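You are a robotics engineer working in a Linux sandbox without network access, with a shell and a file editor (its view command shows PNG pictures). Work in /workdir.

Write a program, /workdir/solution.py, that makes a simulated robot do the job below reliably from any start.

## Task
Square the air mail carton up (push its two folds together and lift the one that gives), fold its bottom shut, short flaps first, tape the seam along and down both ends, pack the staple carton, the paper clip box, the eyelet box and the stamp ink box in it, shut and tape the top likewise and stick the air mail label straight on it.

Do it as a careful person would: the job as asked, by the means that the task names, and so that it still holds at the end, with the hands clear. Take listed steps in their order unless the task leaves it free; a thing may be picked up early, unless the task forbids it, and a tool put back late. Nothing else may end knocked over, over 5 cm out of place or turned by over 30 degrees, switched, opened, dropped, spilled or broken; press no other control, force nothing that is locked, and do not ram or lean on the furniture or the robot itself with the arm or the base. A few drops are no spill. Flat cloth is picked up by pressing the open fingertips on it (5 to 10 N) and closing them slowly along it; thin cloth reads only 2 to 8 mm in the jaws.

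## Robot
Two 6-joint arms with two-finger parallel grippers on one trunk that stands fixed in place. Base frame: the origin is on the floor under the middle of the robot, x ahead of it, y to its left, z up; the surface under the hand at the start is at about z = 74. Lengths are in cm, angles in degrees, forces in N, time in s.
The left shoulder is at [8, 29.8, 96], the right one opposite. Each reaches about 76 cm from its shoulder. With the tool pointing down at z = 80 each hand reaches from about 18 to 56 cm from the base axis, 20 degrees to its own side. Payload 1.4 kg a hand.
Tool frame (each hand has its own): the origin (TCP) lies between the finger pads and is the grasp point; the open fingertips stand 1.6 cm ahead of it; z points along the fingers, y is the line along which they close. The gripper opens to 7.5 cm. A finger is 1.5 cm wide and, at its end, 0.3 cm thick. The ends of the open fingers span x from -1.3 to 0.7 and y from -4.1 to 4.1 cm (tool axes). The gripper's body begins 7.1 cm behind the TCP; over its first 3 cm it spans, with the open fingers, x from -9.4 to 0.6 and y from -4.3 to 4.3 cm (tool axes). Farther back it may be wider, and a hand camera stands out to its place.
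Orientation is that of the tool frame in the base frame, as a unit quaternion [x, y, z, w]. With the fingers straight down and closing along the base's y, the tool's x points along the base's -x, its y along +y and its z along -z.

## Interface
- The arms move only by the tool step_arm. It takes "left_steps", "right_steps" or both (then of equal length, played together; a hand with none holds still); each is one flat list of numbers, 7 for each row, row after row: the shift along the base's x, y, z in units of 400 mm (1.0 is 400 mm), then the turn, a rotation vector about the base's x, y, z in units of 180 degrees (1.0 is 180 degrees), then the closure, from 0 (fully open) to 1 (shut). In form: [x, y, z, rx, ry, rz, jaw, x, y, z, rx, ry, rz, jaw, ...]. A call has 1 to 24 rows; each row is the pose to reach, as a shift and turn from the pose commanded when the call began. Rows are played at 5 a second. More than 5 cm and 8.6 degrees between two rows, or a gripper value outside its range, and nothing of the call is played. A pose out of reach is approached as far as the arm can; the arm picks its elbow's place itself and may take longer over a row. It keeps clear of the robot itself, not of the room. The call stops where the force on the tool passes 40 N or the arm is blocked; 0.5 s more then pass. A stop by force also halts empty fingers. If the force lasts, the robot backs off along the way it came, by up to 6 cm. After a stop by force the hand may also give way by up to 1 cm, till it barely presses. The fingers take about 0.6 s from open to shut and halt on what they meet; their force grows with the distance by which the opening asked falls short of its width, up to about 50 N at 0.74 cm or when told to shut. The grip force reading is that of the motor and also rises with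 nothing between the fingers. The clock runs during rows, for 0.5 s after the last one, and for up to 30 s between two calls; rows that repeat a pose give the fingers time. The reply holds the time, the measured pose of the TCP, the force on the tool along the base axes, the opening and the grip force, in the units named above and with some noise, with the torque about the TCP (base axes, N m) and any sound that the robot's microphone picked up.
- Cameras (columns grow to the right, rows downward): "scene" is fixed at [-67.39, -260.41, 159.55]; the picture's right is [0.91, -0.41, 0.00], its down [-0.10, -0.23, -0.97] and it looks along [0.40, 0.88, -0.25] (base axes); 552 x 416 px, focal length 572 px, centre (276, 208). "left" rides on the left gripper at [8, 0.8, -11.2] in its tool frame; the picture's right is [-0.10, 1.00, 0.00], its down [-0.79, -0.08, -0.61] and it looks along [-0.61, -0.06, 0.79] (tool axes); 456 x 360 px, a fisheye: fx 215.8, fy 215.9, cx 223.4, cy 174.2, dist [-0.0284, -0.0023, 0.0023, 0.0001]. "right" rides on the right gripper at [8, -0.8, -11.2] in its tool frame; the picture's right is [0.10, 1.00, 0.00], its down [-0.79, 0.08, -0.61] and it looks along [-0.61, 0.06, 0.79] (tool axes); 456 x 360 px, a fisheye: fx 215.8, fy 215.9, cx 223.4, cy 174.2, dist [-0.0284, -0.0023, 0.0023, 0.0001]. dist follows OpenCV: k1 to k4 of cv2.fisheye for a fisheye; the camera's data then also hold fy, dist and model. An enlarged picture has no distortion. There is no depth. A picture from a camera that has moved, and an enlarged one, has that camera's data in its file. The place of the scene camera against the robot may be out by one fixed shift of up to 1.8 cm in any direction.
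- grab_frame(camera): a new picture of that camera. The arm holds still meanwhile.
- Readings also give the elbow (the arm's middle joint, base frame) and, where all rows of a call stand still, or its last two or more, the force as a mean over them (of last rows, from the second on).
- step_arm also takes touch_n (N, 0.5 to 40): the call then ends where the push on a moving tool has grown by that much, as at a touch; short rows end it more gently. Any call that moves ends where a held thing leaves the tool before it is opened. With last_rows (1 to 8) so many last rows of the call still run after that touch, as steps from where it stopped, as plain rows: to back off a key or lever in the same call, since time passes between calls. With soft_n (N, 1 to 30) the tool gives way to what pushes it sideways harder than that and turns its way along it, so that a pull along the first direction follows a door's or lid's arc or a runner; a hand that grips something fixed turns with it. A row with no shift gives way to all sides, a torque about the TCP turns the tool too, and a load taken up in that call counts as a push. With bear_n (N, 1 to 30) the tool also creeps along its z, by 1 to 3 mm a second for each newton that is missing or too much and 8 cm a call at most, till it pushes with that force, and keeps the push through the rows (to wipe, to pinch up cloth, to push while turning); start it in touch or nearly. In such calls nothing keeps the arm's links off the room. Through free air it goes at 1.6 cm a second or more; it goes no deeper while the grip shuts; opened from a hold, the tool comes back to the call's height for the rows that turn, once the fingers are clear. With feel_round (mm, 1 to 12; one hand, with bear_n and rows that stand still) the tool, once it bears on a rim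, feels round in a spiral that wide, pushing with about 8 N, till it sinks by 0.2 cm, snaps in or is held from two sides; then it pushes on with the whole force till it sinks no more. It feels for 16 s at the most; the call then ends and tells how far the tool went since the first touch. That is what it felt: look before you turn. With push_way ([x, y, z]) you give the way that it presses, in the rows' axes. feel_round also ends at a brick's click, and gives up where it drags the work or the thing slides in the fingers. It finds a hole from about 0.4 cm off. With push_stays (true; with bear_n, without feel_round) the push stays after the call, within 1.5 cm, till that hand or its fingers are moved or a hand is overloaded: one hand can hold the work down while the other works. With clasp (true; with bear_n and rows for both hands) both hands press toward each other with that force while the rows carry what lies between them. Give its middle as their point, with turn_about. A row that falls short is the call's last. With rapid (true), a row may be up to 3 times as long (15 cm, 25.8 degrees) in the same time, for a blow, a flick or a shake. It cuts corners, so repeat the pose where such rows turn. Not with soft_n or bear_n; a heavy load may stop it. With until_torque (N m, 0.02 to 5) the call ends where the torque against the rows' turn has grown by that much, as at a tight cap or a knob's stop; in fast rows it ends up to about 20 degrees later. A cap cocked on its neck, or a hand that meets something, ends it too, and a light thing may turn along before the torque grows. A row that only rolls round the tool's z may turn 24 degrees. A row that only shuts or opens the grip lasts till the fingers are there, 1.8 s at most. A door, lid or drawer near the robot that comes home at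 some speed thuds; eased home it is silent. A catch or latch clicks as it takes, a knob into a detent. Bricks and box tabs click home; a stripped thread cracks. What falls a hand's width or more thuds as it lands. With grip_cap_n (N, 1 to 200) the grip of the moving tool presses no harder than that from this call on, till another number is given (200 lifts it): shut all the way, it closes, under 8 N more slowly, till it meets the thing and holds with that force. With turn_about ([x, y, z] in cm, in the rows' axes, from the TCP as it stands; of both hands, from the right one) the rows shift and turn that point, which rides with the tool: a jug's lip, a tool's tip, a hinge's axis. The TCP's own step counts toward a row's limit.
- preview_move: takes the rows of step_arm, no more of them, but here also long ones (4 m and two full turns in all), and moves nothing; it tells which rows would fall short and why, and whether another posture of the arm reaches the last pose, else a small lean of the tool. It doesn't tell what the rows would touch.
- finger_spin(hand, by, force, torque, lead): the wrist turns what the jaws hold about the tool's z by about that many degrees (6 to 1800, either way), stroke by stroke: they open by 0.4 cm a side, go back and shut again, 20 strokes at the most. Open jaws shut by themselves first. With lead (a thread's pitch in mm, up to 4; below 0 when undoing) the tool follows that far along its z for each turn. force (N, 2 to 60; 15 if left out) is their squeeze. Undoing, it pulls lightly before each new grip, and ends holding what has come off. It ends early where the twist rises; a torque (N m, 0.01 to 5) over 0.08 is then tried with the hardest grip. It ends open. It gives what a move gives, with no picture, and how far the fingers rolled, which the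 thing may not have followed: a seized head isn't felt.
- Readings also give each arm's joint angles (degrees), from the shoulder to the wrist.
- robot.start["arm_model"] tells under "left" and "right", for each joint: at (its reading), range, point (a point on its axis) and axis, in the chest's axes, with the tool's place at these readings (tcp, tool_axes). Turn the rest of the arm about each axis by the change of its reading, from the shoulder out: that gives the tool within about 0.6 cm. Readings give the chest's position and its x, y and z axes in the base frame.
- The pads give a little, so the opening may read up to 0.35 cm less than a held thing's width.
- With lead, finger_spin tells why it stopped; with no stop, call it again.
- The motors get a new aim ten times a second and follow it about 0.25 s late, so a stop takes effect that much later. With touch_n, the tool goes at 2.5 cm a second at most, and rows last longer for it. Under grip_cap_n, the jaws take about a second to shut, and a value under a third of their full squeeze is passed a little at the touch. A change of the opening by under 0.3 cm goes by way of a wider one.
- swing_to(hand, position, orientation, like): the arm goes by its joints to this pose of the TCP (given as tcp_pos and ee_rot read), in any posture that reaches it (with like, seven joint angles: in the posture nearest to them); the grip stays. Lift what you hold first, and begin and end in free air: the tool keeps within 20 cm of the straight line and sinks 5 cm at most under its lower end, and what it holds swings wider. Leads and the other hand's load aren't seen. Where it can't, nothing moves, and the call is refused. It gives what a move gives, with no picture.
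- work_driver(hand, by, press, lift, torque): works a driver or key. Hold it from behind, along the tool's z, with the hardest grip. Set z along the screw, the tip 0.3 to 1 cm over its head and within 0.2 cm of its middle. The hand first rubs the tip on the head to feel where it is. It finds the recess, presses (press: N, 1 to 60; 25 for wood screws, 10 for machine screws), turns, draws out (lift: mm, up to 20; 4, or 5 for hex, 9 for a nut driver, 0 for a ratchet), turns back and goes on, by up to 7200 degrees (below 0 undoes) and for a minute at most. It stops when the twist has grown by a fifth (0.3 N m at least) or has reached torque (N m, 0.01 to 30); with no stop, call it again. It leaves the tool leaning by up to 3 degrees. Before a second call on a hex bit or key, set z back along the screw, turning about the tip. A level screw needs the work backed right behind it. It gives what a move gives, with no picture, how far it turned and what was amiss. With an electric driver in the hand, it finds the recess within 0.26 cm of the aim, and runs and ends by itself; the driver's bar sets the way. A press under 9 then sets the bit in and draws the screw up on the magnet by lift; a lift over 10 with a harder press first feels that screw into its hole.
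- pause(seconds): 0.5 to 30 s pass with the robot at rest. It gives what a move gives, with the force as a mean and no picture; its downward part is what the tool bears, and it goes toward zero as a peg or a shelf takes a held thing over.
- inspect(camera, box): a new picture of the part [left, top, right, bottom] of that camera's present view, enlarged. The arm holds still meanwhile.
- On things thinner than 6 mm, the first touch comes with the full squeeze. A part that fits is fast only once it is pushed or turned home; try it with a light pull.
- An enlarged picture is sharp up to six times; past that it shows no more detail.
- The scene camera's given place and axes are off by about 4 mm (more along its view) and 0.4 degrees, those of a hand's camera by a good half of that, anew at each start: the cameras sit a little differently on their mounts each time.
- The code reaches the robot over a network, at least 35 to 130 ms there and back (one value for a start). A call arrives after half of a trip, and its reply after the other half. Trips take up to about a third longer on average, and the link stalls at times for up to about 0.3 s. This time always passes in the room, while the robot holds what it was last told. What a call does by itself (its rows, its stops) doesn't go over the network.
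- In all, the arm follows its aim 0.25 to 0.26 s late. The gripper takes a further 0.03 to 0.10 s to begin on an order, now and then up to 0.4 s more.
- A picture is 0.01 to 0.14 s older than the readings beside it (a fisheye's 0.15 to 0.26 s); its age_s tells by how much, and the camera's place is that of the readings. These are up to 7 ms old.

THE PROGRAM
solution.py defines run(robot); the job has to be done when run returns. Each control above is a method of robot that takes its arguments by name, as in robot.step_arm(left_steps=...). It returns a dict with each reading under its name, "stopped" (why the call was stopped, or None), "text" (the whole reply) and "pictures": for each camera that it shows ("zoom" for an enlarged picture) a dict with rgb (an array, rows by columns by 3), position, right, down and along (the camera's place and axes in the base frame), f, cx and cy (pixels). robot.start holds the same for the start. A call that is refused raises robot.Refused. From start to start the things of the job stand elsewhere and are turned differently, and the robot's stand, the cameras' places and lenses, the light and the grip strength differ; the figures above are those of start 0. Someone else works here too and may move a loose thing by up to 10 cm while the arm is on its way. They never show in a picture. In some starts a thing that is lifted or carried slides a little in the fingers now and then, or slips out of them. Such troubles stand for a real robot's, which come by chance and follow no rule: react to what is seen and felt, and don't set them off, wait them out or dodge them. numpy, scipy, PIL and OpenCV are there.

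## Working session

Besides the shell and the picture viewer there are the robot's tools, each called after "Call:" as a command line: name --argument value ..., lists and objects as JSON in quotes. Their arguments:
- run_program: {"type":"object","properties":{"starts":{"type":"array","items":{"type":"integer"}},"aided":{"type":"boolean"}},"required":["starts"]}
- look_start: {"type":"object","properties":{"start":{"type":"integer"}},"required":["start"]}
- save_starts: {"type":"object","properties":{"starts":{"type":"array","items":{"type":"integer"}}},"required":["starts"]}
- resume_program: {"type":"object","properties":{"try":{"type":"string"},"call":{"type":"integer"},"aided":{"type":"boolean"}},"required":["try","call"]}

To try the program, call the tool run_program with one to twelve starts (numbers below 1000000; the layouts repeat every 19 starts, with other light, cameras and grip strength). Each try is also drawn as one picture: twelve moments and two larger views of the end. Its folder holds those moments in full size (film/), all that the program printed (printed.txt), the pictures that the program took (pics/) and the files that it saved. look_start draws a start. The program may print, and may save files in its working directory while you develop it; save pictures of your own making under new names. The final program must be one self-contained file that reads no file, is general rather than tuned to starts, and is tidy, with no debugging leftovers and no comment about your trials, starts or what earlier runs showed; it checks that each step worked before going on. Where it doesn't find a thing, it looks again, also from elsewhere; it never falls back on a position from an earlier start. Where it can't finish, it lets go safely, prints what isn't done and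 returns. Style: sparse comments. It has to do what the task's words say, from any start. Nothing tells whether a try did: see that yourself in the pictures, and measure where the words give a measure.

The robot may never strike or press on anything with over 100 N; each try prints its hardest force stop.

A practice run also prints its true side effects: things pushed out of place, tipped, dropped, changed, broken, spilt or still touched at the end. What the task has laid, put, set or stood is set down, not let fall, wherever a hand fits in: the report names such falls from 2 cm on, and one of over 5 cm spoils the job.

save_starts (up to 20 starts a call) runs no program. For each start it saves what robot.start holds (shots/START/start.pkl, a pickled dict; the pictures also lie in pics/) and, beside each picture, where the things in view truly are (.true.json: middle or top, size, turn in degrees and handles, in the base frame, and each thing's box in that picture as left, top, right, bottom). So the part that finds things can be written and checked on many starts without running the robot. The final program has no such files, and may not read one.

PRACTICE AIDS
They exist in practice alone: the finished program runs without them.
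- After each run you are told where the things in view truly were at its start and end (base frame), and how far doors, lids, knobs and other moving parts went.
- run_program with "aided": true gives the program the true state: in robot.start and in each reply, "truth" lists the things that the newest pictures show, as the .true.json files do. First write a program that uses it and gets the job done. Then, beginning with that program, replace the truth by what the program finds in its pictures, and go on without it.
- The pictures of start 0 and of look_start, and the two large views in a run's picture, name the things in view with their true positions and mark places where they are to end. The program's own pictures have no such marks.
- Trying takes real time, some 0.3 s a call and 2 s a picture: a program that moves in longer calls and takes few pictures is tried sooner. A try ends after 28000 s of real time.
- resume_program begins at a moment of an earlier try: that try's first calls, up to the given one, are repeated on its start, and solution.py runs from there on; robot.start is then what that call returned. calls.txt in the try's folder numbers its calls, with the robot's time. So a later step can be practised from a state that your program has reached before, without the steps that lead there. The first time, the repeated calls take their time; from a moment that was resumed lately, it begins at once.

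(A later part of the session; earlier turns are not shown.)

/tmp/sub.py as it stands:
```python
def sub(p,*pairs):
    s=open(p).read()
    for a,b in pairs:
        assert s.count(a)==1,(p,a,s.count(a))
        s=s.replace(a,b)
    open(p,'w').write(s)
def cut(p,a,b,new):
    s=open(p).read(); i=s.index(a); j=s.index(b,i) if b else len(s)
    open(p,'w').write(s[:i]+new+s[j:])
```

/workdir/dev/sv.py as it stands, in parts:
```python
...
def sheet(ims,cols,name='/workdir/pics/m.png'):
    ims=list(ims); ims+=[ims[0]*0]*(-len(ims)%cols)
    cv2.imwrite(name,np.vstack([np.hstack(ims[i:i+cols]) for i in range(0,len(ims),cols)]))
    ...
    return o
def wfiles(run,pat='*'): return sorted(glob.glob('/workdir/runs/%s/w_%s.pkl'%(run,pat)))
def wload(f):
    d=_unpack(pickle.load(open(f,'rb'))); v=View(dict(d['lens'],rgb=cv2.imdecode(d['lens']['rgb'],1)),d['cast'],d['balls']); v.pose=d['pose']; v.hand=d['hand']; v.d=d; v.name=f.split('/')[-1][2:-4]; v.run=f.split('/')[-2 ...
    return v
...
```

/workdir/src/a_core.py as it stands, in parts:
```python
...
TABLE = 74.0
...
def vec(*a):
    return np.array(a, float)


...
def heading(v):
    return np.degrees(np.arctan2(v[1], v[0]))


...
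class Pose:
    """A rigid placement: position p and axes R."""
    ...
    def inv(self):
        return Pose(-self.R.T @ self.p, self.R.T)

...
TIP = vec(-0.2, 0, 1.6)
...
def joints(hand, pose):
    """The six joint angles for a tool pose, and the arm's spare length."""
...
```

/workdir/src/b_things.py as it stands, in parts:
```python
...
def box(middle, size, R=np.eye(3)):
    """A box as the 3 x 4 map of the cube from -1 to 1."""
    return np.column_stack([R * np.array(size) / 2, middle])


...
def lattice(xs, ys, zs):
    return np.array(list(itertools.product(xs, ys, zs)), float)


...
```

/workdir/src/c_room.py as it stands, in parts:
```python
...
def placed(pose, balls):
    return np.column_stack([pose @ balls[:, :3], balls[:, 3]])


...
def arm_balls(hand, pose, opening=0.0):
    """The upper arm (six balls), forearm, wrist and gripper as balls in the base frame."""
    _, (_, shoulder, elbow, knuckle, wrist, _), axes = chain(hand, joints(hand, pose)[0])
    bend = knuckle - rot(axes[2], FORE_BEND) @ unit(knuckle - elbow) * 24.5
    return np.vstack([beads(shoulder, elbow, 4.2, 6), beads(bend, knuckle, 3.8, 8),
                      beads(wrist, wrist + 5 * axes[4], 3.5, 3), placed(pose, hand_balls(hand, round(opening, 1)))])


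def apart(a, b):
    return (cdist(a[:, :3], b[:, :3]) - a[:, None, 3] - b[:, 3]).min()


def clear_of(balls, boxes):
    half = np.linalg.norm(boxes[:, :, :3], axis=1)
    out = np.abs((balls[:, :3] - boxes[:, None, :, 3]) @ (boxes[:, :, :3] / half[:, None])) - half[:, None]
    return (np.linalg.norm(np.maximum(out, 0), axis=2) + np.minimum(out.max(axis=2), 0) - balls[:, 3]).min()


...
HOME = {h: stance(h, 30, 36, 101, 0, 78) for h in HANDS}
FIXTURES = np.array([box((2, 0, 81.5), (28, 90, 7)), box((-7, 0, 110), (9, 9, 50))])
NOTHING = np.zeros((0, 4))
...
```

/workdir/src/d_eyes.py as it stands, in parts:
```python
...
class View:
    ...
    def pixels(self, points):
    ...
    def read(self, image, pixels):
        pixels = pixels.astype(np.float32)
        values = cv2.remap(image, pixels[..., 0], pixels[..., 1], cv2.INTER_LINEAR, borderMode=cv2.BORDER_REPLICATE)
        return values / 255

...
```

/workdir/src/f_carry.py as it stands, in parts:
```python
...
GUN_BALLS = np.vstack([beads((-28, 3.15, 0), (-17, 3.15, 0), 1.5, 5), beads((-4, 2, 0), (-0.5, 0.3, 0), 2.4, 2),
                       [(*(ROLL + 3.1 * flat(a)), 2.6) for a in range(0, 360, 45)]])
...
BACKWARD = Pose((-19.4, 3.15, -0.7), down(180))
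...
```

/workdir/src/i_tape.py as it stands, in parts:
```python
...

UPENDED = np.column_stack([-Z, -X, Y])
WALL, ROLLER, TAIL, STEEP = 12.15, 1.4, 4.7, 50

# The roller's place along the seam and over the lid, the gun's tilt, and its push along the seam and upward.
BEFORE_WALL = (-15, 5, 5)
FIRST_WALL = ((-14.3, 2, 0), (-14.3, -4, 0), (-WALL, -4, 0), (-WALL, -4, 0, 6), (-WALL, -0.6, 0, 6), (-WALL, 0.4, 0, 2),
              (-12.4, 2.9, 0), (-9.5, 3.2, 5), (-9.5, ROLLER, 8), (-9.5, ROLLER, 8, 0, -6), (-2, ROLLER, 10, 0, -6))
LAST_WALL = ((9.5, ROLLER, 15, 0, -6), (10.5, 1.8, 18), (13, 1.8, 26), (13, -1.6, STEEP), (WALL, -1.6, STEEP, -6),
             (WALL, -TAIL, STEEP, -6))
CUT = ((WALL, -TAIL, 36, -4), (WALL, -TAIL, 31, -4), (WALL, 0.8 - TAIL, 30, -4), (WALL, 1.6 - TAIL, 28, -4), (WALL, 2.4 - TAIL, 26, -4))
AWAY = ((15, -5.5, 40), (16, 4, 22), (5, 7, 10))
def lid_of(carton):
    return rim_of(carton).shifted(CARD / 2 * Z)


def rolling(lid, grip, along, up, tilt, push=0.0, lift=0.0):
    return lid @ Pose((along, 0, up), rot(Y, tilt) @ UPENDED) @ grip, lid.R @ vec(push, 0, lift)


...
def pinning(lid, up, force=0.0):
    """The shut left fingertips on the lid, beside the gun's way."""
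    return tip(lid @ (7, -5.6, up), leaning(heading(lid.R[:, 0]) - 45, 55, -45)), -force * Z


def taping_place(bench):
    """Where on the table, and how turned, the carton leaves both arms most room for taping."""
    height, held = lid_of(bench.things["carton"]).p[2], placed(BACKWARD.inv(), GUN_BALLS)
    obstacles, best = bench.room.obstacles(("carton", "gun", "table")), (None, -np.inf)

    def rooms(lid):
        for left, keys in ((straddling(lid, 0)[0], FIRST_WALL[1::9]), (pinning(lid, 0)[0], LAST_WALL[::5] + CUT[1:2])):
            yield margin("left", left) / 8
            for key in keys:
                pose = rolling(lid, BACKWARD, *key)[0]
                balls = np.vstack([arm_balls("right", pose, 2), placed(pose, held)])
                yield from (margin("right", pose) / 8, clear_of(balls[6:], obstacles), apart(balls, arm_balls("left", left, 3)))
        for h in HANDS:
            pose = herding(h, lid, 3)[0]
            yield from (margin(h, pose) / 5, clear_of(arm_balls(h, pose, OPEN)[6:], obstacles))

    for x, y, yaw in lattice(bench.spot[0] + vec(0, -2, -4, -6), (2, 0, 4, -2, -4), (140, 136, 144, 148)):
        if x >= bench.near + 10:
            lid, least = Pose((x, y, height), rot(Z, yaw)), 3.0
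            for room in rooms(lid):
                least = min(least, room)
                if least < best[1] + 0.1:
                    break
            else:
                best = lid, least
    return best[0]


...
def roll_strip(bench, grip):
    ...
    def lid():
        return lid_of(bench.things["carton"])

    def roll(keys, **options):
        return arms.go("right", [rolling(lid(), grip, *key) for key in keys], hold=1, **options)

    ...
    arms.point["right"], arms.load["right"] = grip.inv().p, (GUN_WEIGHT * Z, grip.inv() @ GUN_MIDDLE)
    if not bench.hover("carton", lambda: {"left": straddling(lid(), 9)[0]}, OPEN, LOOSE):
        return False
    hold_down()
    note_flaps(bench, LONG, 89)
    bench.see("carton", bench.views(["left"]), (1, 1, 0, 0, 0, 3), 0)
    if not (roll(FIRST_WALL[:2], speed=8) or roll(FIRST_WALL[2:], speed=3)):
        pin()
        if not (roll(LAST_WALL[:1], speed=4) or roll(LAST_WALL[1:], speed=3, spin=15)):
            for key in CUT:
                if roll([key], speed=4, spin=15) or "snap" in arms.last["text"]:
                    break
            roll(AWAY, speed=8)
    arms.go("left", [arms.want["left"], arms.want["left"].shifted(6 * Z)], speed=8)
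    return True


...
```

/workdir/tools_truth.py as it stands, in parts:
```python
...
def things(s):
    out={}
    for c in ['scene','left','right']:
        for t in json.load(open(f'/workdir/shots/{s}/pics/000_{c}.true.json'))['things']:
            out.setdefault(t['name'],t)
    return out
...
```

```bash
cd /workdir; sed -n '168,176p' runs/051_start63/log.txt | cut -c1-400; sed -n '412,419p' runs/051_start63/log.txt | cut -c1-400; sed -n 186,192p runs/051_start63/calls.txt | cut -c1-300; cat src/a_core.py | sed -n '95,333p'
```

```text
   [188] heard: rip, rip, rip
[188] roll:1 | r (27.4 9.6 112.4) e(0.3 -0.2 -0.2) F(1 -1 1) w2.2  bb=90 bt=7 fb=90 lb=93 lw=87 rb=93
   [190] right hand out of reach, approached as far as the arm can: row 8 (row 8: the arm would meet the robot's body; short by 0.4 cm and 1.0 degrees)
[191] roll:1 | r (16.0 17.2 106.2) e(0.0 0.0 0.0) F(0 -0 -3) w2.2  bb=90 bt=7 fb=90 lb=93 lw=87 rb=93
[192] roll_strip:33 | l (32.6 9.9 97.8) e(-0.1 0.0 0.0) F(0 -0 -1) w0.0  bb=90 bt=6 fb=90 lb=93 lw=87 rb=93
[193] ~lay_tape:8 | l (30.6 35.9 99.6) e(0.0 -0.1 0.1) F(2 1 -0) w0.0  bb=90 bt=6 fb=90 lb=93 lw=87 rb=93
   [194] heard: snap
[196] ~set_down:4 | r (30.5 -48.2 84.2) e(0.2 -0.1 -1.3) F(0 -0 -4) w2.2  bb=90 bt=6 fb=90 lb=93 lw=87
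[197] set_down:7 | r (30.6 -48.3 75.2) e(0.2 -0.1 -1.3) F(0 0 -3) w2.2  bb=90 bt=6 fb=90 lb=93 lw=87
   [470] heard: rip, rip, rip, rip
[470] roll:1 | r (28.4 10.6 105.5) e(0.3 -0.3 -0.3) F(-1 -1 0) w2.2  bb=90 bt=90 fb=90 ft=90 lb=90 lt=93 lw=87 rt=93
   [472] right hand out of reach, approached as far as the arm can: row 9 (row 9: the arm would meet the robot's body; short by 0.7 cm and 2.0 degrees)
[473] roll:1 | r (17.5 19.4 99.1) e(0.0 0.0 0.0) F(0 -2 -4) w2.2  bb=90 bt=90 fb=90 ft=90 lb=90 lt=93 lw=87 rt=93
[474] roll_strip:33 | l (33.5 10.8 91.0) e(-0.2 0.1 0.0) F(-1 -0 -3) w0.0  bb=90 bt=90 fb=90 ft=90 lb=90 lt=93 lw=87 rt=93
[475] ~lay_tape:8 | l (30.5 36.0 99.6) e(0.0 -0.0 0.1) F(-0 -0 -0) w0.0  bb=90 bt=90 fb=90 ft=90 lb=90 lt=93 lw=87 rt=93
   [476] heard: snap
[478] ~set_down:4 | r (30.5 -48.1 84.9) e(0.2 0.1 -0.9) F(3 -2 -4) w2.2  bt=90 fb=90 ft=90 lb=90 lt=93 lw=87 rt=93
186 341.4 s step_arm
187 344.4 s step_arm
188 348.6 s step_arm
189 353.5 s step_arm
190 355.6 s step_arm
191 356.9 s pause
192 358.9 s step_arm
        return np.linalg.norm(other.p - self.p), np.linalg.norm(rotvec(other.R @ self.R.T))

    def near(self, other, distance, angle):
        return max(np.divide(self.gap(other), (distance, angle))) < 1


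# ---------------------------------------------------------------- arm model

UPPER, FORE, FORE_BEND = 26.4, np.hypot(24.5, 6.0), np.degrees(np.arctan2(6.0, 24.5))
STIFFNESS = vec(80, 80, 80, 10, 10, 10)
FRICTION = vec(0.27, 0.52, 0.52, 0.4, 0.43, 0.37)
TIP = vec(-0.2, 0, 1.6)
OPEN = 7.5
LIMITS = np.array([[-148, 148], [-88, 118], [22, 175], [-88, 88], [2, 178], [-118, 118]], float)


def joints(hand, pose):
    """The six joint angles for a tool pose, and the arm's spare length."""
    x, _, z = pose.R.T
    wrist = pose.p - 16.63 * z - 4.4 * x - vec(6, 30 * SIDE[hand], 96)
    q1 = heading(wrist)
    out, side = flat(q1), flat(q1 + 90)
    pitch = np.degrees(np.arctan2(-z[2], z @ out))
    swing = np.degrees(np.arcsin(np.clip(z @ side, -1, 1)))
    r = wrist @ out - 2 - 7.4 * np.cos(np.radians(pitch))
    h = wrist[2] + 7.4 * np.sin(np.radians(pitch))
    d = np.hypot(r, h)
    bend = np.degrees(np.arccos(np.clip((d * d - UPPER ** 2 - FORE ** 2) / (2 * UPPER * FORE), -1, 1)))
    q2 = np.degrees(np.arctan2(r, h) - np.arctan2(FORE * np.sin(np.radians(bend)),
                                                  UPPER + FORE * np.cos(np.radians(bend))))
    q3 = bend + FORE_BEND
    q4 = wrap(pitch - (q2 + q3 - 90))
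    rest = rot(Z, q1) @ rot(Y, pitch) @ rot(Z, swing) @ frame(X, -Z)
    roll = heading(rest.T @ x)
    return vec(q1, q2, q3, q4, 90 + swing, roll), UPPER + FORE - d


def chain(hand, q):
    """The tool pose at these joint angles, with each joint's place and axis."""
    base, plane = vec(6, 30 * SIDE[hand], 96), rot(Z, q[0])
    shoulder = base + 2 * plane[:, 0]
    elbow = shoulder + UPPER * (plane @ rot(Y, q[1]))[:, 2]
    knuckle = elbow + FORE * (plane @ rot(Y, q[1] + q[2] - FORE_BEND))[:, 2]
    link = plane @ rot(Y, q[1] + q[2] + q[3] - 90)
    wrist = knuckle + 7.4 * link[:, 0]
    R = link @ rot(Z, q[4] - 90) @ frame(X, -Z) @ rot(Z, q[5])
    places = np.array([base, shoulder, elbow, knuckle, wrist, wrist])
    axes = np.array([Z, plane[:, 1], plane[:, 1], plane[:, 1], link[:, 2], R[:, 2]])
    return Pose(wrist + 16.63 * R[:, 2] + 4.4 * R[:, 0], R), places, axes


def tip(point, R):
    """The tool pose that has the fingertips at the point."""
    return Pose(point - R @ TIP, R)


def margin(hand, pose):
    """How many degrees the pose keeps from the nearest joint stop or from full stretch."""
    q, spare = joints(hand, pose)
    room = np.minimum(q - LIMITS[:, 0], LIMITS[:, 1] - q)
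    room[4] -= 8
    return min(room.min(), 8 * spare)


def twist(place, axis, about):
    """The shift and turn of a point for one degree round an axis through a place."""
    return np.r_[np.radians(np.cross(axis, about - place)), axis]


class Flaws:
    """How far an arm truly is from its readings: joint offsets, its base's shift and tilt, its camera's seat."""

    SPREAD = vec(0.6, 1.0, 0.8, 2.4, 0.9, 2.4, 0.45, 0.5, 0.4, 0.3, 0.5, 0.2, 0.2, 0.25, 0.3, 0.3, 0.3)

    def __init__(self, hand, values=np.zeros(17)):
        self.hand, self.values = hand, values
        self.foot = vec(6, 30 * SIDE[hand], 96)
        usual, places, axes = chain(hand, joints(hand, Pose((38, 22 * SIDE[hand], 84), down()))[0])
        turns = [(p, a) for p, a in zip(places, axes)] + [(self.foot, X), (self.foot, Y)]
        self.made_up = np.array([twist(p, a, usual.p)[:3] for p, a in turns])
        tilt = vec(*values[9:11] + (-0.25 * SIDE[hand], -0.9), 0)
        shift = values[6:9] + (0, 0.4 * SIDE[hand], 0.15) - np.r_[values[:6], tilt[:2]] @ self.made_up
        self.base = Pose(self.foot + shift, turn(tilt)) @ Pose(-self.foot)
        self.seat = Pose(values[11:14], turn(values[14:]))

    def offsets(self, q):
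        pose, places, axes = chain(self.hand, q)
        weight = np.einsum("ij,ij->i", axes, np.cross(pose @ (-3.5, 0, -11) - places, -0.1 * Z))
        return self.values[:6] + weight * (0, 0, 0, 0.45, 1.0, 1.0) + (0, 0.7, 0, 0, 0, 0)

    def true(self, read):
        q = joints(self.hand, read)[0]
        return self.base @ chain(self.hand, q + self.offsets(q))[0]

    def levers(self, tool, camera):
        """How each of the values shifts and turns the camera."""
        _, places, axes = chain(self.hand, joints(self.hand, tool)[0])
        turns = [(p, a) for p, a in zip(places, axes)] + [(self.foot, X), (self.foot, Y)]
        turns = np.array([twist(p, a, camera.p) for p, a in turns]) - np.pad(self.made_up, ((0, 0), (0, 3)))
        return np.vstack([turns[:6], np.eye(3, 6), turns[6:], np.kron(np.eye(2), camera.R.T)]).T

    def command(self, pose, forces, trail):
        """The command under which the soft arm stands at the pose and exerts these (force, tool point) pairs.

        The trail is dragged behind the joints, to tell which way friction acts. At a joint's stop the first
        pair's point keeps its place and the orientation gives way."""
        pose, point = self.base.inv() @ pose, forces[0][1]
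        q = joints(self.hand, pose)[0]
        reached, places, axes = chain(self.hand, q)
        torques = sum(np.einsum("ij,ij->i", axes, np.cross((pose @ at - places) / 100, force)) for force, at in forces)
        q = q - self.offsets(q) + np.degrees(torques / STIFFNESS)
        trail[:] = np.clip(trail, q - 0.5, q + 0.5)
        q = q + 2 * FRICTION * (q - trail)
        goal = chain(self.hand, q)[0] @ point + pose @ point - reached @ point
        for _ in range(10):
            q = np.clip(q, *LIMITS.T)
            reached, places, axes = chain(self.hand, q)
            miss = goal - reached @ point
            if np.linalg.norm(miss) < 0.02:
                break
            levers = np.cross(axes, reached @ point - places) * ((q > LIMITS[:, 0]) & (q < LIMITS[:, 1]))[:, None]
            q = q + np.degrees(levers @ np.linalg.solve(levers.T @ levers + 9 * np.eye(3), miss))
        return reached


def bridge(before, row, stride):
    """The row of commands, led up to by as many rows as strides of this length need."""
    parts = max(int(max(np.divide(before[h].gap(row[h]), (stride, 8.5)))) + 1 for h in row)
    return [{h: before[h].toward(row[h], (k + 1) / parts) for h in row} for k in range(parts)]


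class Arms:
    """Moves both arms. A waypoint is a pose, or a pose and the force that the hand is to exert there."""

    def __init__(self, robot):
        self.robot = robot
        self.last = robot.start
        self.flaws = {h: Flaws(h) for h in HANDS}
        self.want = {h: self.pose(h) for h in HANDS}
        self.told = {h: self.read(h) for h in HANDS}
        self.trail = {h: joints(h, self.read(h))[0] for h in HANDS}
        self.push = {h: np.zeros(3) for h in HANDS}
        self.point = {h: TIP for h in HANDS}
        self.load = {h: (np.zeros(3), TIP) for h in HANDS}
        self.opening = {h: OPEN for h in HANDS}
        self.lost = set()

    def read(self, hand):
        return Pose(self.last[hand + "_tcp_pos"], Rotation.from_quat(self.last[hand + "_ee_rot"]).as_matrix())

    def pose(self, hand):
        return self.flaws[hand].true(self.read(hand))

    def tip(self, hand):
        return self.pose(hand) @ TIP

    def force(self, hand):
        return np.array(self.last.get(hand + "_mean force", self.last[hand + "_force"]))

    def width(self, hand):
        return self.last[hand + "_gripper_width"]

    def wait(self, seconds=0.5):
        self.last = self.robot.pause(seconds=seconds)

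    def move(self, left=None, right=None, speed=20.0, spin=40.0, opening=None, hold=0, **options):
        """Go through one waypoint or a list of them a hand; returns why that was cut short, or None."""
        paths = {h: p if isinstance(p, list) else [p] for h, p in zip(HANDS, (left, right)) if p is not None}
        legs = max(len(p) for p in paths.values())
        for h, p in paths.items():
            p = [w if isinstance(w, tuple) else (w, np.zeros(3)) for w in p]
            paths[h] = [(self.want[h], self.push[h])] + p + p[-1:] * (legs - len(p))
            asked = opening.get(h) if isinstance(opening, dict) else opening
            self.opening[h] = self.opening[h] if asked is None else asked

        def lasts(a, b):
            far, angle = a[0].gap(b[0])
            return max(far / speed, angle / spin, np.linalg.norm(b[1] - a[1]) / (3 * speed), 1e-6)

        ends = np.cumsum([0] + [max(lasts(p[i], p[i + 1]) for p in paths.values()) for i in range(legs)])
        marks = [0.0]
        for end in ends[1:]:
            if end - marks[-1] > 0.12 or end == ends[-1]:
                marks += list(np.linspace(marks[-1], end, max(int(np.ceil((end - marks[-1]) * 5 - 1e-6)), 1) + 1)[1:])
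        rows = []
        for t in marks[1:] + marks[-1:] * hold:
            i = int(np.clip(np.searchsorted(ends, t - 1e-9) - 1, 0, legs - 1))
            share = min((t - ends[i]) / (ends[i + 1] - ends[i]), 1.0)
            row = {}
            for h, p in paths.items():
                push = p[i][1] + share * (p[i + 1][1] - p[i][1])
                row[h] = self.flaws[h].command(p[i][0].toward(p[i + 1][0], share),
                                               [(push, self.point[h]), self.load[h]], self.trail[h])
            rows += bridge(rows[-1] if rows else self.told, row, 4.9)
        for h, p in paths.items():
            self.want[h], self.push[h] = p[-1]
        return self._play(rows, options)

    def _play(self, rows, options):
        while rows:
            size = -(-len(rows) // -(-len(rows) // 24))
            part, rows = {h: [row[h] for row in rows[:size]] for h in rows[0]}, rows[size:]
            steps = {h + "_steps": [float(v) for pose in poses for v in
                                    (*(pose.p - self.told[h].p) / 40, *rotvec(pose.R @ self.told[h].R.T) / 180,
                                     1 - self.opening[h] / OPEN)] for h, poses in part.items()}
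            self.last = self.robot.step_arm(**steps, **options)
            self.told.update({h: poses[-1] for h, poses in part.items()})
            short = any(key.startswith(h + " hand out of reach") for h in part for key in self.last)
            why = self.last["stopped"] or ("out of reach" if short else None)
            if why:
                self.wait(0.7)
                self.lost.update(part)
                self.told.update({h: self.flaws[h].command(self.pose(h), [self.load[h]], self.trail[h]) for h in part})
                # An arm that merely sags under its load may be taken for blocked at a call's end.
                sagged = "blocked" in why and any(f"row {size} ({h}" in why and self.load[h][0].any() for h in part)
                if not (sagged and rows):
                    for h in part:
                        self.want[h], self.push[h] = self.pose(h), np.zeros(3)
                    return None if sagged else why
                rows[:1] = bridge(self.told, rows[0], 1.5)
        return None

    def regain(self, hand):
        """After a stop the robot's aim is only roughly known; the tool's miss in free air tells the rest."""
        self.wait(0.7)
        pose, want, told = self.pose(hand), self.want[hand], self.told[hand]
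        self.told[hand] = Pose(told.p + pose.p - want.p, pose.R @ want.R.T @ told.R)
        self.lost.remove(hand)
        self.go(hand, want, speed=8, hold=1)

    def go(self, hand, path, **options):
        return self.move(**{hand: path}, **options)

    def shift(self, hand, by, **options):
        return self.go(hand, self.want[hand].shifted(by), **options)

    def grip(self, hand, opening, **options):
        self.go(hand, (self.want[hand], self.push[hand]), opening=opening, **options)
        return self.width(hand)
```

```bash
cd /workdir; cat > /tmp/t2.py <<'E'
exec(open('/workdir/dev/sv.py').read())
for run,n,tipz in (('051_start63',180,(16,17.2,106.2)),('051_start63',254,None),('051_start63',462,(17.5,19.4,99.1)),('051_start63',538,(17.4,18.3,99.0)),('051_start58',None,None)):
    f=wfiles(run,('%03d*'%n) if n else '*roll_strip_l')[-1]; v=wload(f); lid=lid_of(v.d['things']['carton'])
    print(run,n,lid.p,heading(lid.R[:,0]))
    L=arm_balls('left',pinning(lid,0)[0],0)
    for key in LAST_WALL[2:]+CUT[:1]:
        pose=rolling(lid,BACKWARD,*key)[0]; B=arm_balls('right',pose,2)
        d=cdist(B[:,:3],L[:,:3])-B[:,None,3]-L[:,3]; i,j=np.unravel_index(d.argmin(),d.shape)
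        print('   ',key[:3],pose@TIP,'q',joints('right',pose)[0].round(),'beam %.1f col %.1f'%(clear_of(B[6:],FIXTURES[:1]),clear_of(B,FIXTURES[1:])),'left %.1f'%d.min(),i,j,'self %.1f'%apart(B[17:],B[:6]))
E
python3 /tmp/t2.py
```

```text
051_start63 180 [35.61  1.17 91.39] 147.07714645290142
    (13, 1.8, 26) [ 21.11  13.29 112.19] q [ 83. -10. 128. -28.  64. -26.] beam 17.9 col 8.1 left 8.8 55 11 self 22.7
    (13, -1.6, 50) [ 15.05  17.22 104.8 ] q [ 96.   8. 131. -49.  51. -50.] beam 12.9 col 1.4 left 8.9 68 2 self 22.2
    (12.15, -1.6, 50) [ 15.76  16.76 104.8 ] q [ 95.   7. 132. -49.  52. -50.] beam 12.9 col 2.2 left 9.3 68 2 self 22.0
    (12.15, -4.7, 50) [ 15.76  16.76 101.7 ] q [ 95.  12. 135. -57.  52. -50.] beam 9.8 col 2.2 left 9.5 68 2 self 21.2
    (12.15, -4.7, 36) [ 19.13  14.58 104.4 ] q [ 88.   1. 138. -49.  59. -36.] beam 10.9 col 5.8 left 9.4 35 28 self 20.8
051_start63 254 [35.75  1.4  91.39] 146.72844071163507
    (13, 1.8, 26) [ 21.33  13.61 112.19] q [ 83.  -9. 127. -28.  64. -26.] beam 17.9 col 8.1 left 8.6 55 11 self 22.9
    (13, -1.6, 50) [ 15.28  17.58 104.8 ] q [ 96.   9. 130. -49.  51. -50.] beam 12.9 col 1.6 left 8.4 68 2 self 22.4
    (12.15, -1.6, 50) [ 15.99  17.11 104.8 ] q [ 95.   8. 131. -49.  52. -50.] beam 12.9 col 2.3 left 8.9 68 2 self 22.2
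    (12.15, -4.7, 50) [ 15.99  17.11 101.7 ] q [ 95.  13. 134. -57.  52. -50.] beam 9.8 col 2.3 left 9.1 68 2 self 21.4
    (12.15, -4.7, 36) [ 19.35  14.91 104.4 ] q [ 88.   2. 137. -49.  59. -36.] beam 11.0 col 5.9 left 9.4 35 28 self 21.0
051_start63 462 [36.04  1.93 84.54] 140.8775188698812
    (13, 1.8, 26) [ 22.94  15.55 105.34] q [ 83.   4. 131. -45.  58. -26.] beam 11.1 col 7.8 left 8.6 36 11 self 22.2
    (13, -1.6, 50) [17.33 20.11 97.95] q [ 94.  27. 125. -62.  47. -50.] beam 6.1 col 2.5 left 4.8 68 1 self 22.5
    (12.15, -1.6, 50) [17.99 19.58 97.95] q [ 93.  26. 127. -63.  48. -50.] beam 6.1 col 3.1 left 5.3 68 1 self 22.4
    (12.15, -4.7, 50) [17.99 19.58 94.85] q [ 93.  32. 128. -70.  48. -50.] beam 3.0 col 3.1 left 5.6 72 0 self 21.8
    (12.15, -4.7, 36) [21.1  17.04 97.55] q [ 87.  21. 134. -65.  54. -36.] beam 4.2 col 6.0 left 8.5 72 1 self 21.0
051_start63 538 [36.    2.08 84.54] 141.04509333592264
    (13, 1.8, 26) [ 22.86  15.66 105.34] q [ 83.   4. 131. -45.  58. -26.] beam 11.1 col 7.8 left 8.6 36 11 self 22.2
    (13, -1.6, 50) [17.24 20.21 97.95] q [ 94.  27. 125. -62.  47. -50.] beam 6.1 col 2.5 left 4.8 68 1 self 22.6
    (12.15, -1.6, 50) [17.9  19.67 97.95] q [ 93.  26. 127. -63.  48. -50.] beam 6.1 col 3.0 left 5.3 68 1 self 22.4
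    (12.15, -4.7, 50) [17.9  19.67 94.85] q [ 93.  32. 128. -69.  48. -50.] beam 3.0 col 3.0 left 5.5 72 0 self 21.9
    (12.15, -4.7, 36) [21.02 17.15 97.55] q [ 87.  21. 134. -65.  54. -36.] beam 4.2 col 5.9 left 8.4 72 1 self 21.1
051_start58 None [42.28  1.8  84.54] 137.0650639878526
    (13, 1.8, 26) [ 30.11  16.26 105.34] q [ 73.  10. 124. -44.  64. -26.] beam 13.4 col 11.8 left 8.0 36 11 self 23.4
    (13, -1.6, 50) [24.82 21.18 97.95] q [ 84.  30. 119. -60.  53. -50.] beam 7.4 col 7.2 left 3.5 72 2 self 23.2
    (12.15, -1.6, 50) [25.44 20.61 97.95] q [ 83.  29. 121. -60.  54. -50.] beam 7.8 col 7.7 left 4.1 72 2 self 23.0
    (12.15, -4.7, 50) [25.44 20.61 94.85] q [ 83.  35. 122. -67.  54. -50.] beam 5.4 col 7.6 left 4.7 72 1 self 22.6
    (12.15, -4.7, 36) [28.38 17.87 97.55] q [ 77.  25. 128. -63.  60. -36.] beam 7.6 col 10.1 left 7.7 72 2 self 22.2
```

```bash
cd /workdir; cat > dev/walls.py <<'E'
exec(open('/workdir/dev/sv.py').read())
def rect(v,lid,side,k=12):
    ys,zs=np.meshgrid(np.arange(-8,8,1/k),np.arange(2,-11.5,-1/k))
    P=lid@np.stack([np.full(ys.size,10.9*side),ys.ravel()*side,zs.ravel()],1)
    u=v.pixels(P).reshape(*ys.shape,2).astype(np.float32)
    im=cv2.remap(v.rgb[:,:,::-1].astype(np.uint8),u[...,0],u[...,1],cv2.INTER_CUBIC)
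    im=np.clip(im*(150/np.percentile(im[40:140],80)),0,255).astype(np.uint8)
    return im
ims=[]
for d in sorted(glob.glob('/workdir/runs/%s'%sys.argv[1])):
    run=d.split('/')[-1]
    L=wfiles(run,'*taped_l'); R=wfiles(run,'*taped_r')
    for i in (0,-1):
        if not L: continue
        l,r=wload(L[i]),wload(R[i]); lid=lid_of(l.d['things']['carton'])
        for v,s in ((r,-1),(l,1)):
            im=rect(v,lid,s,9); cv2.putText(im,'%s %s %s'%(run[9:],'BT'[i],'first' if s<0 else 'last'),(2,12),0,.42,(0,255,255),1); ims.append(im)
sheet(ims,8)
E
python3 dev/walls.py '051*'; cat src/e_bench.py
```

```text
# ---------------------------------------------------------------- keeping track of the things

SURVEY = ((28, 36, 102, 0, 80), (38, 34, 107, 0, 60), (31, 20, 104, -52, 68), (37, 33, 90, -1, 50, 48, 12),
          (41, 16, 89, -3, 86, -7, 105), (40, 14, 90, 16, 35, 12, 81), (36, 18, 87, -23, 101, 19, -103),
          (34, 15, 98, -5, 26, 41, -96))
LOOKOUTS = ((29, 32, 101, -27, 72), (28, 36, 102, 0, 80), (38, 34, 107, 0, 60), (27, 22, 105, -45, 62))
LYING = np.column_stack([Y, Z, X])
ON_TABLE = (3, 3, 0, 0, 0, 10)
GUN_HEIGHT, LABEL_HEIGHT = TABLE + 2.9, TABLE + 7.5


def mottle(views, points):
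    """How much the colour changes along a row of points."""
    total = 0.0
    for view in views:
        red, _, blue = view.read(view.rgb, view.pixels(points)[None])[0].T
        total += np.abs(np.diff((red - blue)[view.shows(points)])).sum()
    return total


class Bench:
    """The arms, the eyes and what is known of the table."""

    def __init__(self, robot):
        self.arms = Arms(robot)
        self.room, self.eyes = Room(self.arms), Eyes(self.arms)
        self.things, self.carried, self.grips = self.room.things, {}, {}
        self.near = self.left_end = self.right_end = self.spot = self.flat_spot = self.gun_home = self.gun_park = None

    def views(self, hands=HANDS, hiding=HANDS):
        held = np.vstack([NOTHING] + [placed(self.arms.pose(h), self.room.held[h]) for h in hiding])
        return [self.eyes.view(h, held) for h in hands]

    def look_from(self, place, hands=HANDS):
        hands = [h for h in hands if not len(self.room.held[h])]
        self.room.travel(**{h: stance(h, *place) for h in hands}, opening=0, hold=1)
        return self.views(hands)

    def survey(self):
        """Finds the things and, from how they look out of many postures, the arms' flaws."""
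        wanted = {"gun": (GUN.at(Pose((50, -20, GUN_HEIGHT))), range(-180, 180, 12)),
                  "label": (LABEL.at(Pose((55, -25, LABEL_HEIGHT))), range(-80, 81, 10)),
                  "poster": (POSTER.at(Pose((60, 0, TABLE))), range(-30, 31, 10)),
                  **{name: (small_box(name).at(Pose((45, 20, TABLE))), range(0, 180, 20)) for name in BOXES}}
        for places in (SURVEY, LOOKOUTS[::-1] + SURVEY[3:], SURVEY):
            views = [view for place in places for view in self.look_from(place)]
            carton = find(FLAT_CARTON.at(Pose((42, 14, TABLE + 7.38), LYING)), ON_TABLE, views[:6], 40, range(-90, 90, 10),
                          step=2.5, doubt=np.diag(np.tile((0.6, 0.6, 0.6, 2, 2, 2), 6) ** 2)).thing
            carton = self.eyes.calibrate([carton], [ON_TABLE], views, (40, 30, 20, 14, 9, 6)).thing
            views = [self.eyes.righted(view) for view in views]
            bottom, top = (mottle(views, carton.pose @ lattice(np.linspace(-23, 9, 80), (-6.2,), (z,))) for z in (-4.3, 4.3))
            if top > bottom:
                carton = carton.at(carton.pose.turned(Z, 180, carton.pose @ (-7, 0, 0)))
            found = {"carton": carton}
            for name, (thing, yaws) in wanted.items():
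                found[name] = find(thing, ON_TABLE, views[:8], 55, yaws).thing
            fit = self.eyes.calibrate(list(found.values()), [ON_TABLE] * len(found), views, (12, 9, 6, 4, 3))
            if fit.sure:
                self.things.update(zip(found, fit.things))
                return self.map_table([self.eyes.righted(view) for view in views[:8]])
        raise Failed("not all things were found")

    def map_table(self, views):
        xs, ys = np.arange(8.0, 50), np.arange(-85.0, 86)
        rows = [lattice((x,), ys, (TABLE,)) for x in xs]
        seen = np.array([np.max([v.shows(row) * v.read(v.masks["table"], v.pixels(row)[None])[0] for v in views], axis=0)
                         for row in rows])
        first = np.argmax(seen[:, np.abs(ys) < 55].mean(axis=1) > 0.45)
        ends = ys[seen[first + 3:first + 15].mean(axis=0) > 0.5]
        self.near, self.right_end, self.left_end = xs[first], ends[0], ends[-1]
        self.room.fixed = {"table": [box((self.near + 37, 0, TABLE - 2), (76, 180, 4))],
                           "walls": [box((self.near + 76, 0, 100), (2, 180, 80)), box((50, self.left_end + 1, 100), (120, 2, 80))],
                           "feeder": FEEDER.at(self.things["label"].pose).boxes(),
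                           "stand": POSTER_STAND.at(self.things["poster"].pose).boxes()}
        foot = self.things["poster"].pose @ lattice((0,), np.linspace(-21, 21, 43), (0,))
        far = foot[np.abs(foot[:, 1]) < 13, 0].min(initial=99)
        self.spot = vec(min(max(42, self.near + 13), far - 14.5), 2, TABLE)

    def see(self, name, views, spread=ON_TABLE, radius=13, yaws=range(-45, 46, 15)):
        """Whether the views show the thing where it should be or round about; notes its place."""
        fit = locate(self.things[name], spread, views, radius, yaws)
        if fit.sure:
            self.things[name] = fit.thing
        return fit.sure

    def seek(self, name, spread=ON_TABLE, others=()):
        """Looks for the thing, as it should be or in one of these other states, from one lookout after the other."""
        views, states = [], [self.things[name], *others]
        for place in LOOKOUTS:
            views += self.look_from(place)
            for reach in [(13, range(-45, 46, 15)), (55, range(-180, 180, 15))][:1 + (place != LOOKOUTS[0])]:
                fit = max((locate(state, spread, views, *reach) for state in states), key=lambda fit: fit.share)
                if fit.sure:
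                    self.things[name] = fit.thing
                    return views
        raise Failed(f"the {name} is not to be seen")

    def hover(self, name, plan, opening, spread=ON_TABLE):
        """Takes the hands to the poses that plan() gives for the thing; says whether it is still where it was."""
        before, goals = self.things[name], plan()
        self.room.travel(**goals, opening=opening, hold=1)
        views = self.views(HANDS if name == "carton" else goals)
        if not (self.see(name, views, spread) and before.pose.near(self.things[name].pose, 1.5, 5)):
            self.seek(name, spread)
        if not before.pose.near(self.things[name].pose, 2.5, 8):
            return False
        goals = plan()
        if not all(goal.near(self.arms.want[h], 2.5, 10) for h, goal in goals.items()):
            self.room.travel(**goals, opening=opening)
        return True

    def follow(self, name, plan, opening, spread=ON_TABLE):
        """Hovers over the thing, wherever it has been moved to."""
        if not any(self.hover(name, plan, opening, spread) for _ in range(4)):
            raise Failed(f"the {name} does not stay where it is seen")

    def both(self, path, **options):
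        return self.arms.move(**{h: path(h) for h in HANDS}, **options)
```

View /workdir/pics/m.png

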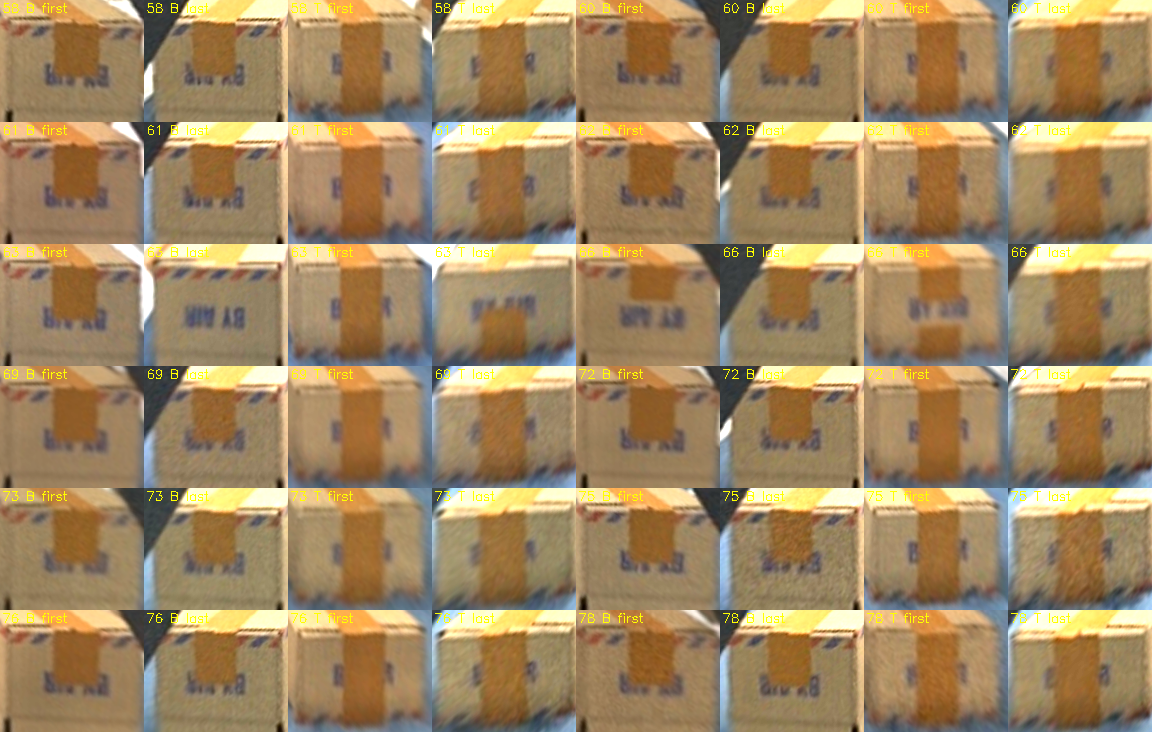

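```bash
cd /workdir; python3 - <<'E'
exec(open('/tmp/sub.py').read())
sub('src/c_room.py',('box((-7, 0, 110), (9, 9, 50))','box((-7, 0, 110), (14, 14, 50))'))
sub('src/i_tape.py',
('WALL, ROLLER, TAIL, STEEP = 12.15, 1.4, 4.7, 50','WALL, ROLLER, TAIL = 12.15, 1.4, 4.4'),
('''FIRST_WALL = ((-14.3, 2, 0), (-14.3, -4, 0), (-WALL, -4, 0), (-WALL, -4, 0, 6), (-WALL, -0.6, 0, 6), (-WALL, 0.4, 0, 2),
              (-12.4, 2.9, 0), (-9.5, 3.2, 5), (-9.5, ROLLER, 8), (-9.5, ROLLER, 8, 0, -6), (-2, ROLLER, 10, 0, -6))
LAST_WALL = ((9.5, ROLLER, 15, 0, -6), (10.5, 1.8, 18), (13, 1.8, 26), (13, -1.6, STEEP), (WALL, -1.6, STEEP, -6),
             (WALL, -TAIL, STEEP, -6))
''','''FIRST_WALL = ((-14.3, 2, 0), (-14.3, -TAIL, 0), (-WALL, -TAIL, 0), (-WALL, -TAIL, 0, 6), (-WALL, -0.6, 0, 6), (-WALL, 0.4, 0, 2),
              (-12.4, 2.9, 0), (-9.5, 3.2, 5), (-9.5, ROLLER, 8), (-9.5, ROLLER, 8, 0, -6), (-2, ROLLER, 10, 0, -6))
SEAM = ((9.5, ROLLER, 15, 0, -6), (10.5, 1.8, 18), (13, 1.8, 26))
LAST_WALL = [((13, -1.6, tilt), (WALL, -1.6, tilt, -6), (WALL, -TAIL, tilt, -6)) for tilt in (50, 43)]
'''),
('LAST_WALL[::5] + CUT[1:2]','SEAM[:1] + LAST_WALL[0][::2] + CUT[1:2]'),
('''        if not (roll(LAST_WALL[:1], speed=4) or roll(LAST_WALL[1:], speed=3, spin=15)):
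''','''        if not (roll(SEAM[:1], speed=4) or roll(SEAM[1:] + LAST_WALL[0], speed=3, spin=15) and roll(LAST_WALL[1], speed=3, spin=15)):
'''),
('''    height, held = lid_of(bench.things["carton"]).p[2], placed(BACKWARD.inv(), GUN_BALLS)
''','''    height, held = lid_of(bench.things["carton"]).p[2], placed(BACKWARD.inv(), GUN_BALLS)
'''),
('''    def rooms(lid):
''','''    def rooms(lid):
        yield clear_of(placed(Pose((*lid.p[:2], TABLE + 1), lid.R), FOOTPRINT), obstacles) + 1
'''),
('lattice(bench.spot[0] + vec(0, -2, -4, -6), (2, 0, 4, -2, -4), (140, 136, 144, 148))','lattice(bench.spot[0] + vec(0, 2, -2, -4, -6), (2, 0, 4, -2, -4), (140, 136, 144, 148))'),
('UPENDED = np.column_stack([-Z, -X, Y])\n','UPENDED = np.column_stack([-Z, -X, Y])\nFOOTPRINT = np.pad(lattice((-10.9, 10.9), (-7.4, 7.4), (0,)), ((0, 0), (0, 1)))\n'),
)
E
cat dev/dry.py | head -120
```

```text
"""Geometry dry run: perfect arms, vision stubbed. Prints the tightest spots of each step.  dry.py last layouts..."""
import os,sys
os.makedirs('/tmp/dry_start%d'%os.getpid(),exist_ok=True); os.chdir('/tmp/dry_start%d'%os.getpid())
exec(open('/workdir/dev/sv.py').read()); exec(compile(open('/workdir/src/z_dev.py').read(),'z_dev','exec'))
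from scipy.spatial.transform import Rotation as Ro
class Fake:
    class Refused(Exception): pass
    def __init__(s,start): s.start=start; s.s=dict(start,text='',stopped=None); s.n=0; s.t=0
    def step_arm(s,**k):
        for h in HANDS:
            if h+'_steps' in k:
                r=np.array(k[h+'_steps']).reshape(-1,7); n=len(r); assert n<=24
                s.s[h+'_gripper_width']=7.5*(1-r[-1,6]) or HELD[h]
        s.t+=n/5+.6; s.n+=1
        return dict(s.s)
    def pause(s,seconds): s.t+=seconds; s.n+=1; return dict(s.s)
HELD={'left':4.0,'right':2.0}
worst={}
SNAPS.clear()
def dry_move(self,left=None,right=None,**k):
    who=caller().split(':')[0] if not os.environ.get('LINES') else caller()
    trav='travel' in (sys._getframe(1).f_code.co_name,sys._getframe(2).f_code.co_name)
    start=dict(self.want); why=_move(self,left,right,**k); b=BENCH[0]
    paths={h:[w[0] if isinstance(w,tuple) else w for w in (p if isinstance(p,list) else [p])] for h,p in zip(HANDS,(left,right)) if p is not None}
    if trav: paths={h:p[-1:] for h,p in paths.items()}
    obs={**b.room.fixed,**{n:t.boxes() for n,t in b.things.items() if n!='carton'},'robot':FIXTURES}
    def note(what,v,lim):
        if v<lim: worst[who,what]=min(worst.get((who,what),99),v)
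    for i in range(max(map(len,paths.values()))):
        now={h:paths[h][min(i,len(paths[h])-1)] if h in paths else self.want[h] for h in HANDS}
        balls={h:b.room.balls(h,now[h]) for h in HANDS}
        note('arms',apart(*balls.values()),1.5)
        for h in paths:
            if 'carton' in b.things and not who.startswith('put_in'): note(h[0]+'-armcarton',clear_of(balls[h][6:26],b.things['carton'].boxes()),.8)
            note(h[0]+'-margin',margin(h,now[h]),float(os.environ.get('M',10)))
            for n,o in obs.items():
                if who.split(':')[0] in ('take_up','let_go','put_in','drag_box','set_down','open_flat','slide_flat') and (n=='table' or n in b.things and np.linalg.norm(b.things[n].pose@((-21,3,0) if n=='gun' else (0,0,0))-now[h].p)<6 or who.startswith('drag') and n in BOXES): continue
                note(h[0]+'-'+n.split()[0],clear_of(balls[h][6:],np.array(o)),1.5)
    return why
Arms.move=dry_move
Arms.pose=lambda s,h: s.want[h] if hasattr(s,'want') else s.flaws[h].true(s.read(h))
Bench.see,Bench.seek=_see,_seek
class FakeFit:
    sure=True; share=1.0
def locate(thing,spread,views,*a):
    f=FakeFit(); f.thing=thing
    n=sum(len(v.outline(thing.colours,thing.boxes())[0]) for v in views)
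    g=sys._getframe(1)
    while g.f_code.co_name in ('see','seek','hover','<genexpr>'): g=g.f_back
    if n<(60 if len(thing.colours)==12 else 25): worst[g.f_code.co_name,'sees']=min(worst.get((g.f_code.co_name,'sees'),999),n)
    return f
def view(s,h,held=NOTHING):
    r=s.arms.robot; r.t+=.1; r.n+=1; r.pics=getattr(r,'pics',0)+1
    v=copy.copy([w for w in V if w.hand==h][0]); tool=s.arms.want[h]; v.pose=tool@s.mounts[h]
    v.balls=np.vstack([placed(tool,hand_balls(h,round(s.arms.opening[h],1))[6:]+(0,0,0,.6)),np.vstack([arm_balls(OTHER[h],s.arms.want[OTHER[h]],s.arms.opening[OTHER[h]]),held])+(0,0,0,1)])
    return v
Eyes.view=view
holds=lambda bench,hand,width: True
sits_well=lambda *a: True
probed=lambda *a: [0]
def check_flaps(bench,pair):
    bench.look_from(LOOKOUTS[0]); return flaps(bench,pair)
_n=[0]
def in_carton(*a):
    _n[0]+=1; return _n[0]%2==0
seat_in_hand=lambda b: BACKWARD
def taped(b):
    b.look_from(LOOKOUTS[0]); return True
class Fit:
    sure=True; share=1.; count=1
    def __init__(s,t,*a): s.thing=t[0]
_tp=taping_place
def taping_place(b):
    p=_tp(b); INFO.append('tape'+fmt((*p.p[:2],heading(p.R[:,0])),0)); return p
_lp=label_plan
def label_plan(b):
    r=_lp(b); g,_,lid=r; INFO.append('label skew %.0f pitch %.0f hd %.0f'%(np.degrees(np.arcsin(g.R[1,2])),np.degrees(np.arcsin(abs(g.R[0,1]))),heading(lid.R[:,0]))); return r
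INFO=[]
if os.path.exists('/workdir/dev/dry_patch.py'): exec(open('/workdir/dev/dry_patch.py').read())
for k in map(int,sys.argv[2:]):
    A,E,V,d,F=load2(k); bot=Fake(d['start']); b=BENCH[0]=Bench(bot); worst.clear(); INFO.clear(); t0=time.process_time()
    for n,(p,s) in F.items(): b.things[n]=(FLAT_CARTON if n=='carton' else KINDS[n]).at(p)
    b.map_table(V[:8]); b.arms.want=dict(HOME); msg=''
    try:
        for words,step in STEPS[1:int(sys.argv[1])+1]: step(b)
    except Failed as e: msg='FAILED %s: %s @%s'%(words,e,[f.name for f in traceback.extract_tb(e.__traceback__)][2:])
    print(k,'near %d spot %.0f'%(b.near,b.spot[0]),'park',fmt((b.gun_park@ROLL)[:2],0),round(heading(b.gun_park.R[:,0])),'t=%.0f n=%d pics=%d cpu=%.0f'%(bot.t,bot.n,bot.pics,time.process_time()-t0),*INFO,msg)
    by={}
    if os.environ.get('FROM'): [worst.pop(k) for k in list(worst) if k[0].split(':')[0] in ('open_flat','slide_flat','fold_short','fold_long') and ('arm' in k[1] or 'feeder' in k[1])]
    for (who,what),v in worst.items(): by.setdefault(who,[]).append('%s %.1f'%(what,v))
    if by: print('    '+'; '.join(w+': '+', '.join(v) for w,v in by.items()),flush=True)
```

```bash
cd /workdir; export OMP_NUM_THREADS=1 OPENBLAS_NUM_THREADS=1; (FROM=1 python3 dev/dry.py 9 6 1 5 > /tmp/a.txt 2>&1 &  FROM=1 python3 dev/dry.py 9 7 15 11 > /tmp/b.txt 2>&1; wait; cat /tmp/a.txt /tmp/b.txt); grep -n -B12 -A8 "STOP" runs/051_start58/log.txt | cut -c1-200 | sed 's/  [a-z][a-z]=.*//'
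```

```text
6 near 15 spot 36 park (35 -40) 43 t=708 n=393 pics=100 cpu=12 tape(38 -2 136) tape(38 -2 136) 
    turn_over: l-table 1.1, r-table 1.1; let_go: l-armcarton 0.0; fold_long: r-margin 9.4
1 near 18 spot 42 park (34 -52) 25 t=697 n=370 pics=96 cpu=12 tape(42 2 144) tape(42 2 140) 
    take_up: r-robot -0.6; let_go: l-armcarton 0.1
5 near 16 spot 42 park (36 -38) 43 t=707 n=388 pics=102 cpu=12 tape(42 2 144) tape(42 2 140) 
    open_flat: r-label 0.7; turn_over: r-feeder 0.8, r-label 0.7; let_go: l-armcarton 0.1
7 near 15 spot 42 park (35 -40) 43 t=696 n=380 pics=98 cpu=11 tape(42 2 144) tape(42 2 140) 
    let_go: l-armcarton 0.1
15 near 16 spot 42 park (28 -40) 55 t=699 n=392 pics=100 cpu=12 tape(42 2 144) tape(42 2 140) 
    let_go: l-armcarton 0.1
11 near 17 spot 42 park (31 -40) 43 t=715 n=391 pics=100 cpu=12 tape(42 2 144) tape(42 2 140) 
    take_up: r-robot -0.6; let_go: l-armcarton 0.1
391-CHECKPOINT 11 call 442 t=858 cpu=28
392-==== 11 put the tape gun back
393-[443] ~take_gun:5 | r (24.5 -46.0 84.4) e(-0.0 0.2 -0.2) F(-1 -0 0) w5.5
394-[444] SEE gun (36.5 -27.0 76.9) hd 66  0.80/77 ERR(-0.4 -0.6 0.0)(0.0 0.0 -0.8)
395-[445] take_up:4 | r (24.6 -46.7 77.1) e(0.2 -0.1 -0.1) F(1 0 1) w5.5
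396-[446] take_up:4 | r (24.4 -46.7 75.3) e(0.0 -0.1 0.7) F(-1 1 14) w5.5
397-[447] take_up:5 | r (24.1 -46.8 75.3) e(-0.2 -0.1 0.7) F(0 1 15) w2.3
398-[449] take_up:9 | r (24.5 -46.8 85.7) e(0.1 -0.2 0.1) F(-0 1 -5) w2.2
399-[450] ~set_down:4 | r (23.9 -30.2 85.7) e(-0.1 0.1 0.1) F(0 -0 -3) w2.2
400-[451] set_down:7 | r (24.3 -30.3 76.8) e(0.2 -0.1 -0.1) F(-1 -0 -4) w2.2
401-[452] set_down:8 | r (22.6 -30.0 75.2) e(1.3 0.2 0.6) F(3 -1 9) w2.2
402-[453] let_go:3 | r (22.6 -30.1 75.2) e(1.2 0.2 0.6) F(5 -2 14) w2.2
403:   [454] STOP stopped in row 1 (right hand): the force on the tool passed its limit at 40 N (the readings are from after the stop); the commanded pose is now the me
404-[455] let_go:4 | r (22.3 -30.1 75.2) e(0.0 0.0 0.0) F(-0 -0 1) w3.5
405-[456] set_down:11 | r (21.6 -30.2 85.8) e(-0.7 -0.1 -0.3) F(-0 0 -0) w5.5
406-[457] SEE gun (45.7 -28.6 76.9) hd 10  0.80/68 ERR(-0.5 -0.1 0.0)(0.0 0.0 0.0)
407-[458] ~put_gun_back:3 | l (30.5 35.9 99.5) e(-0.0 -0.1 0.0) F(-2 -1 -2) w0.0 | r (30.1 -36.1 99.1) e(-0.4 -0.1 -0.3) F(-0 1 0) w5.5
408-[460] regain:6 | r (30.3 -36.0 99.5) e(-0.2 -0.0 0.1) F(0 0 -1) w5.5
409-CHECKPOINT 12 call 460 t=886 cpu=28
410-FINISHED
```

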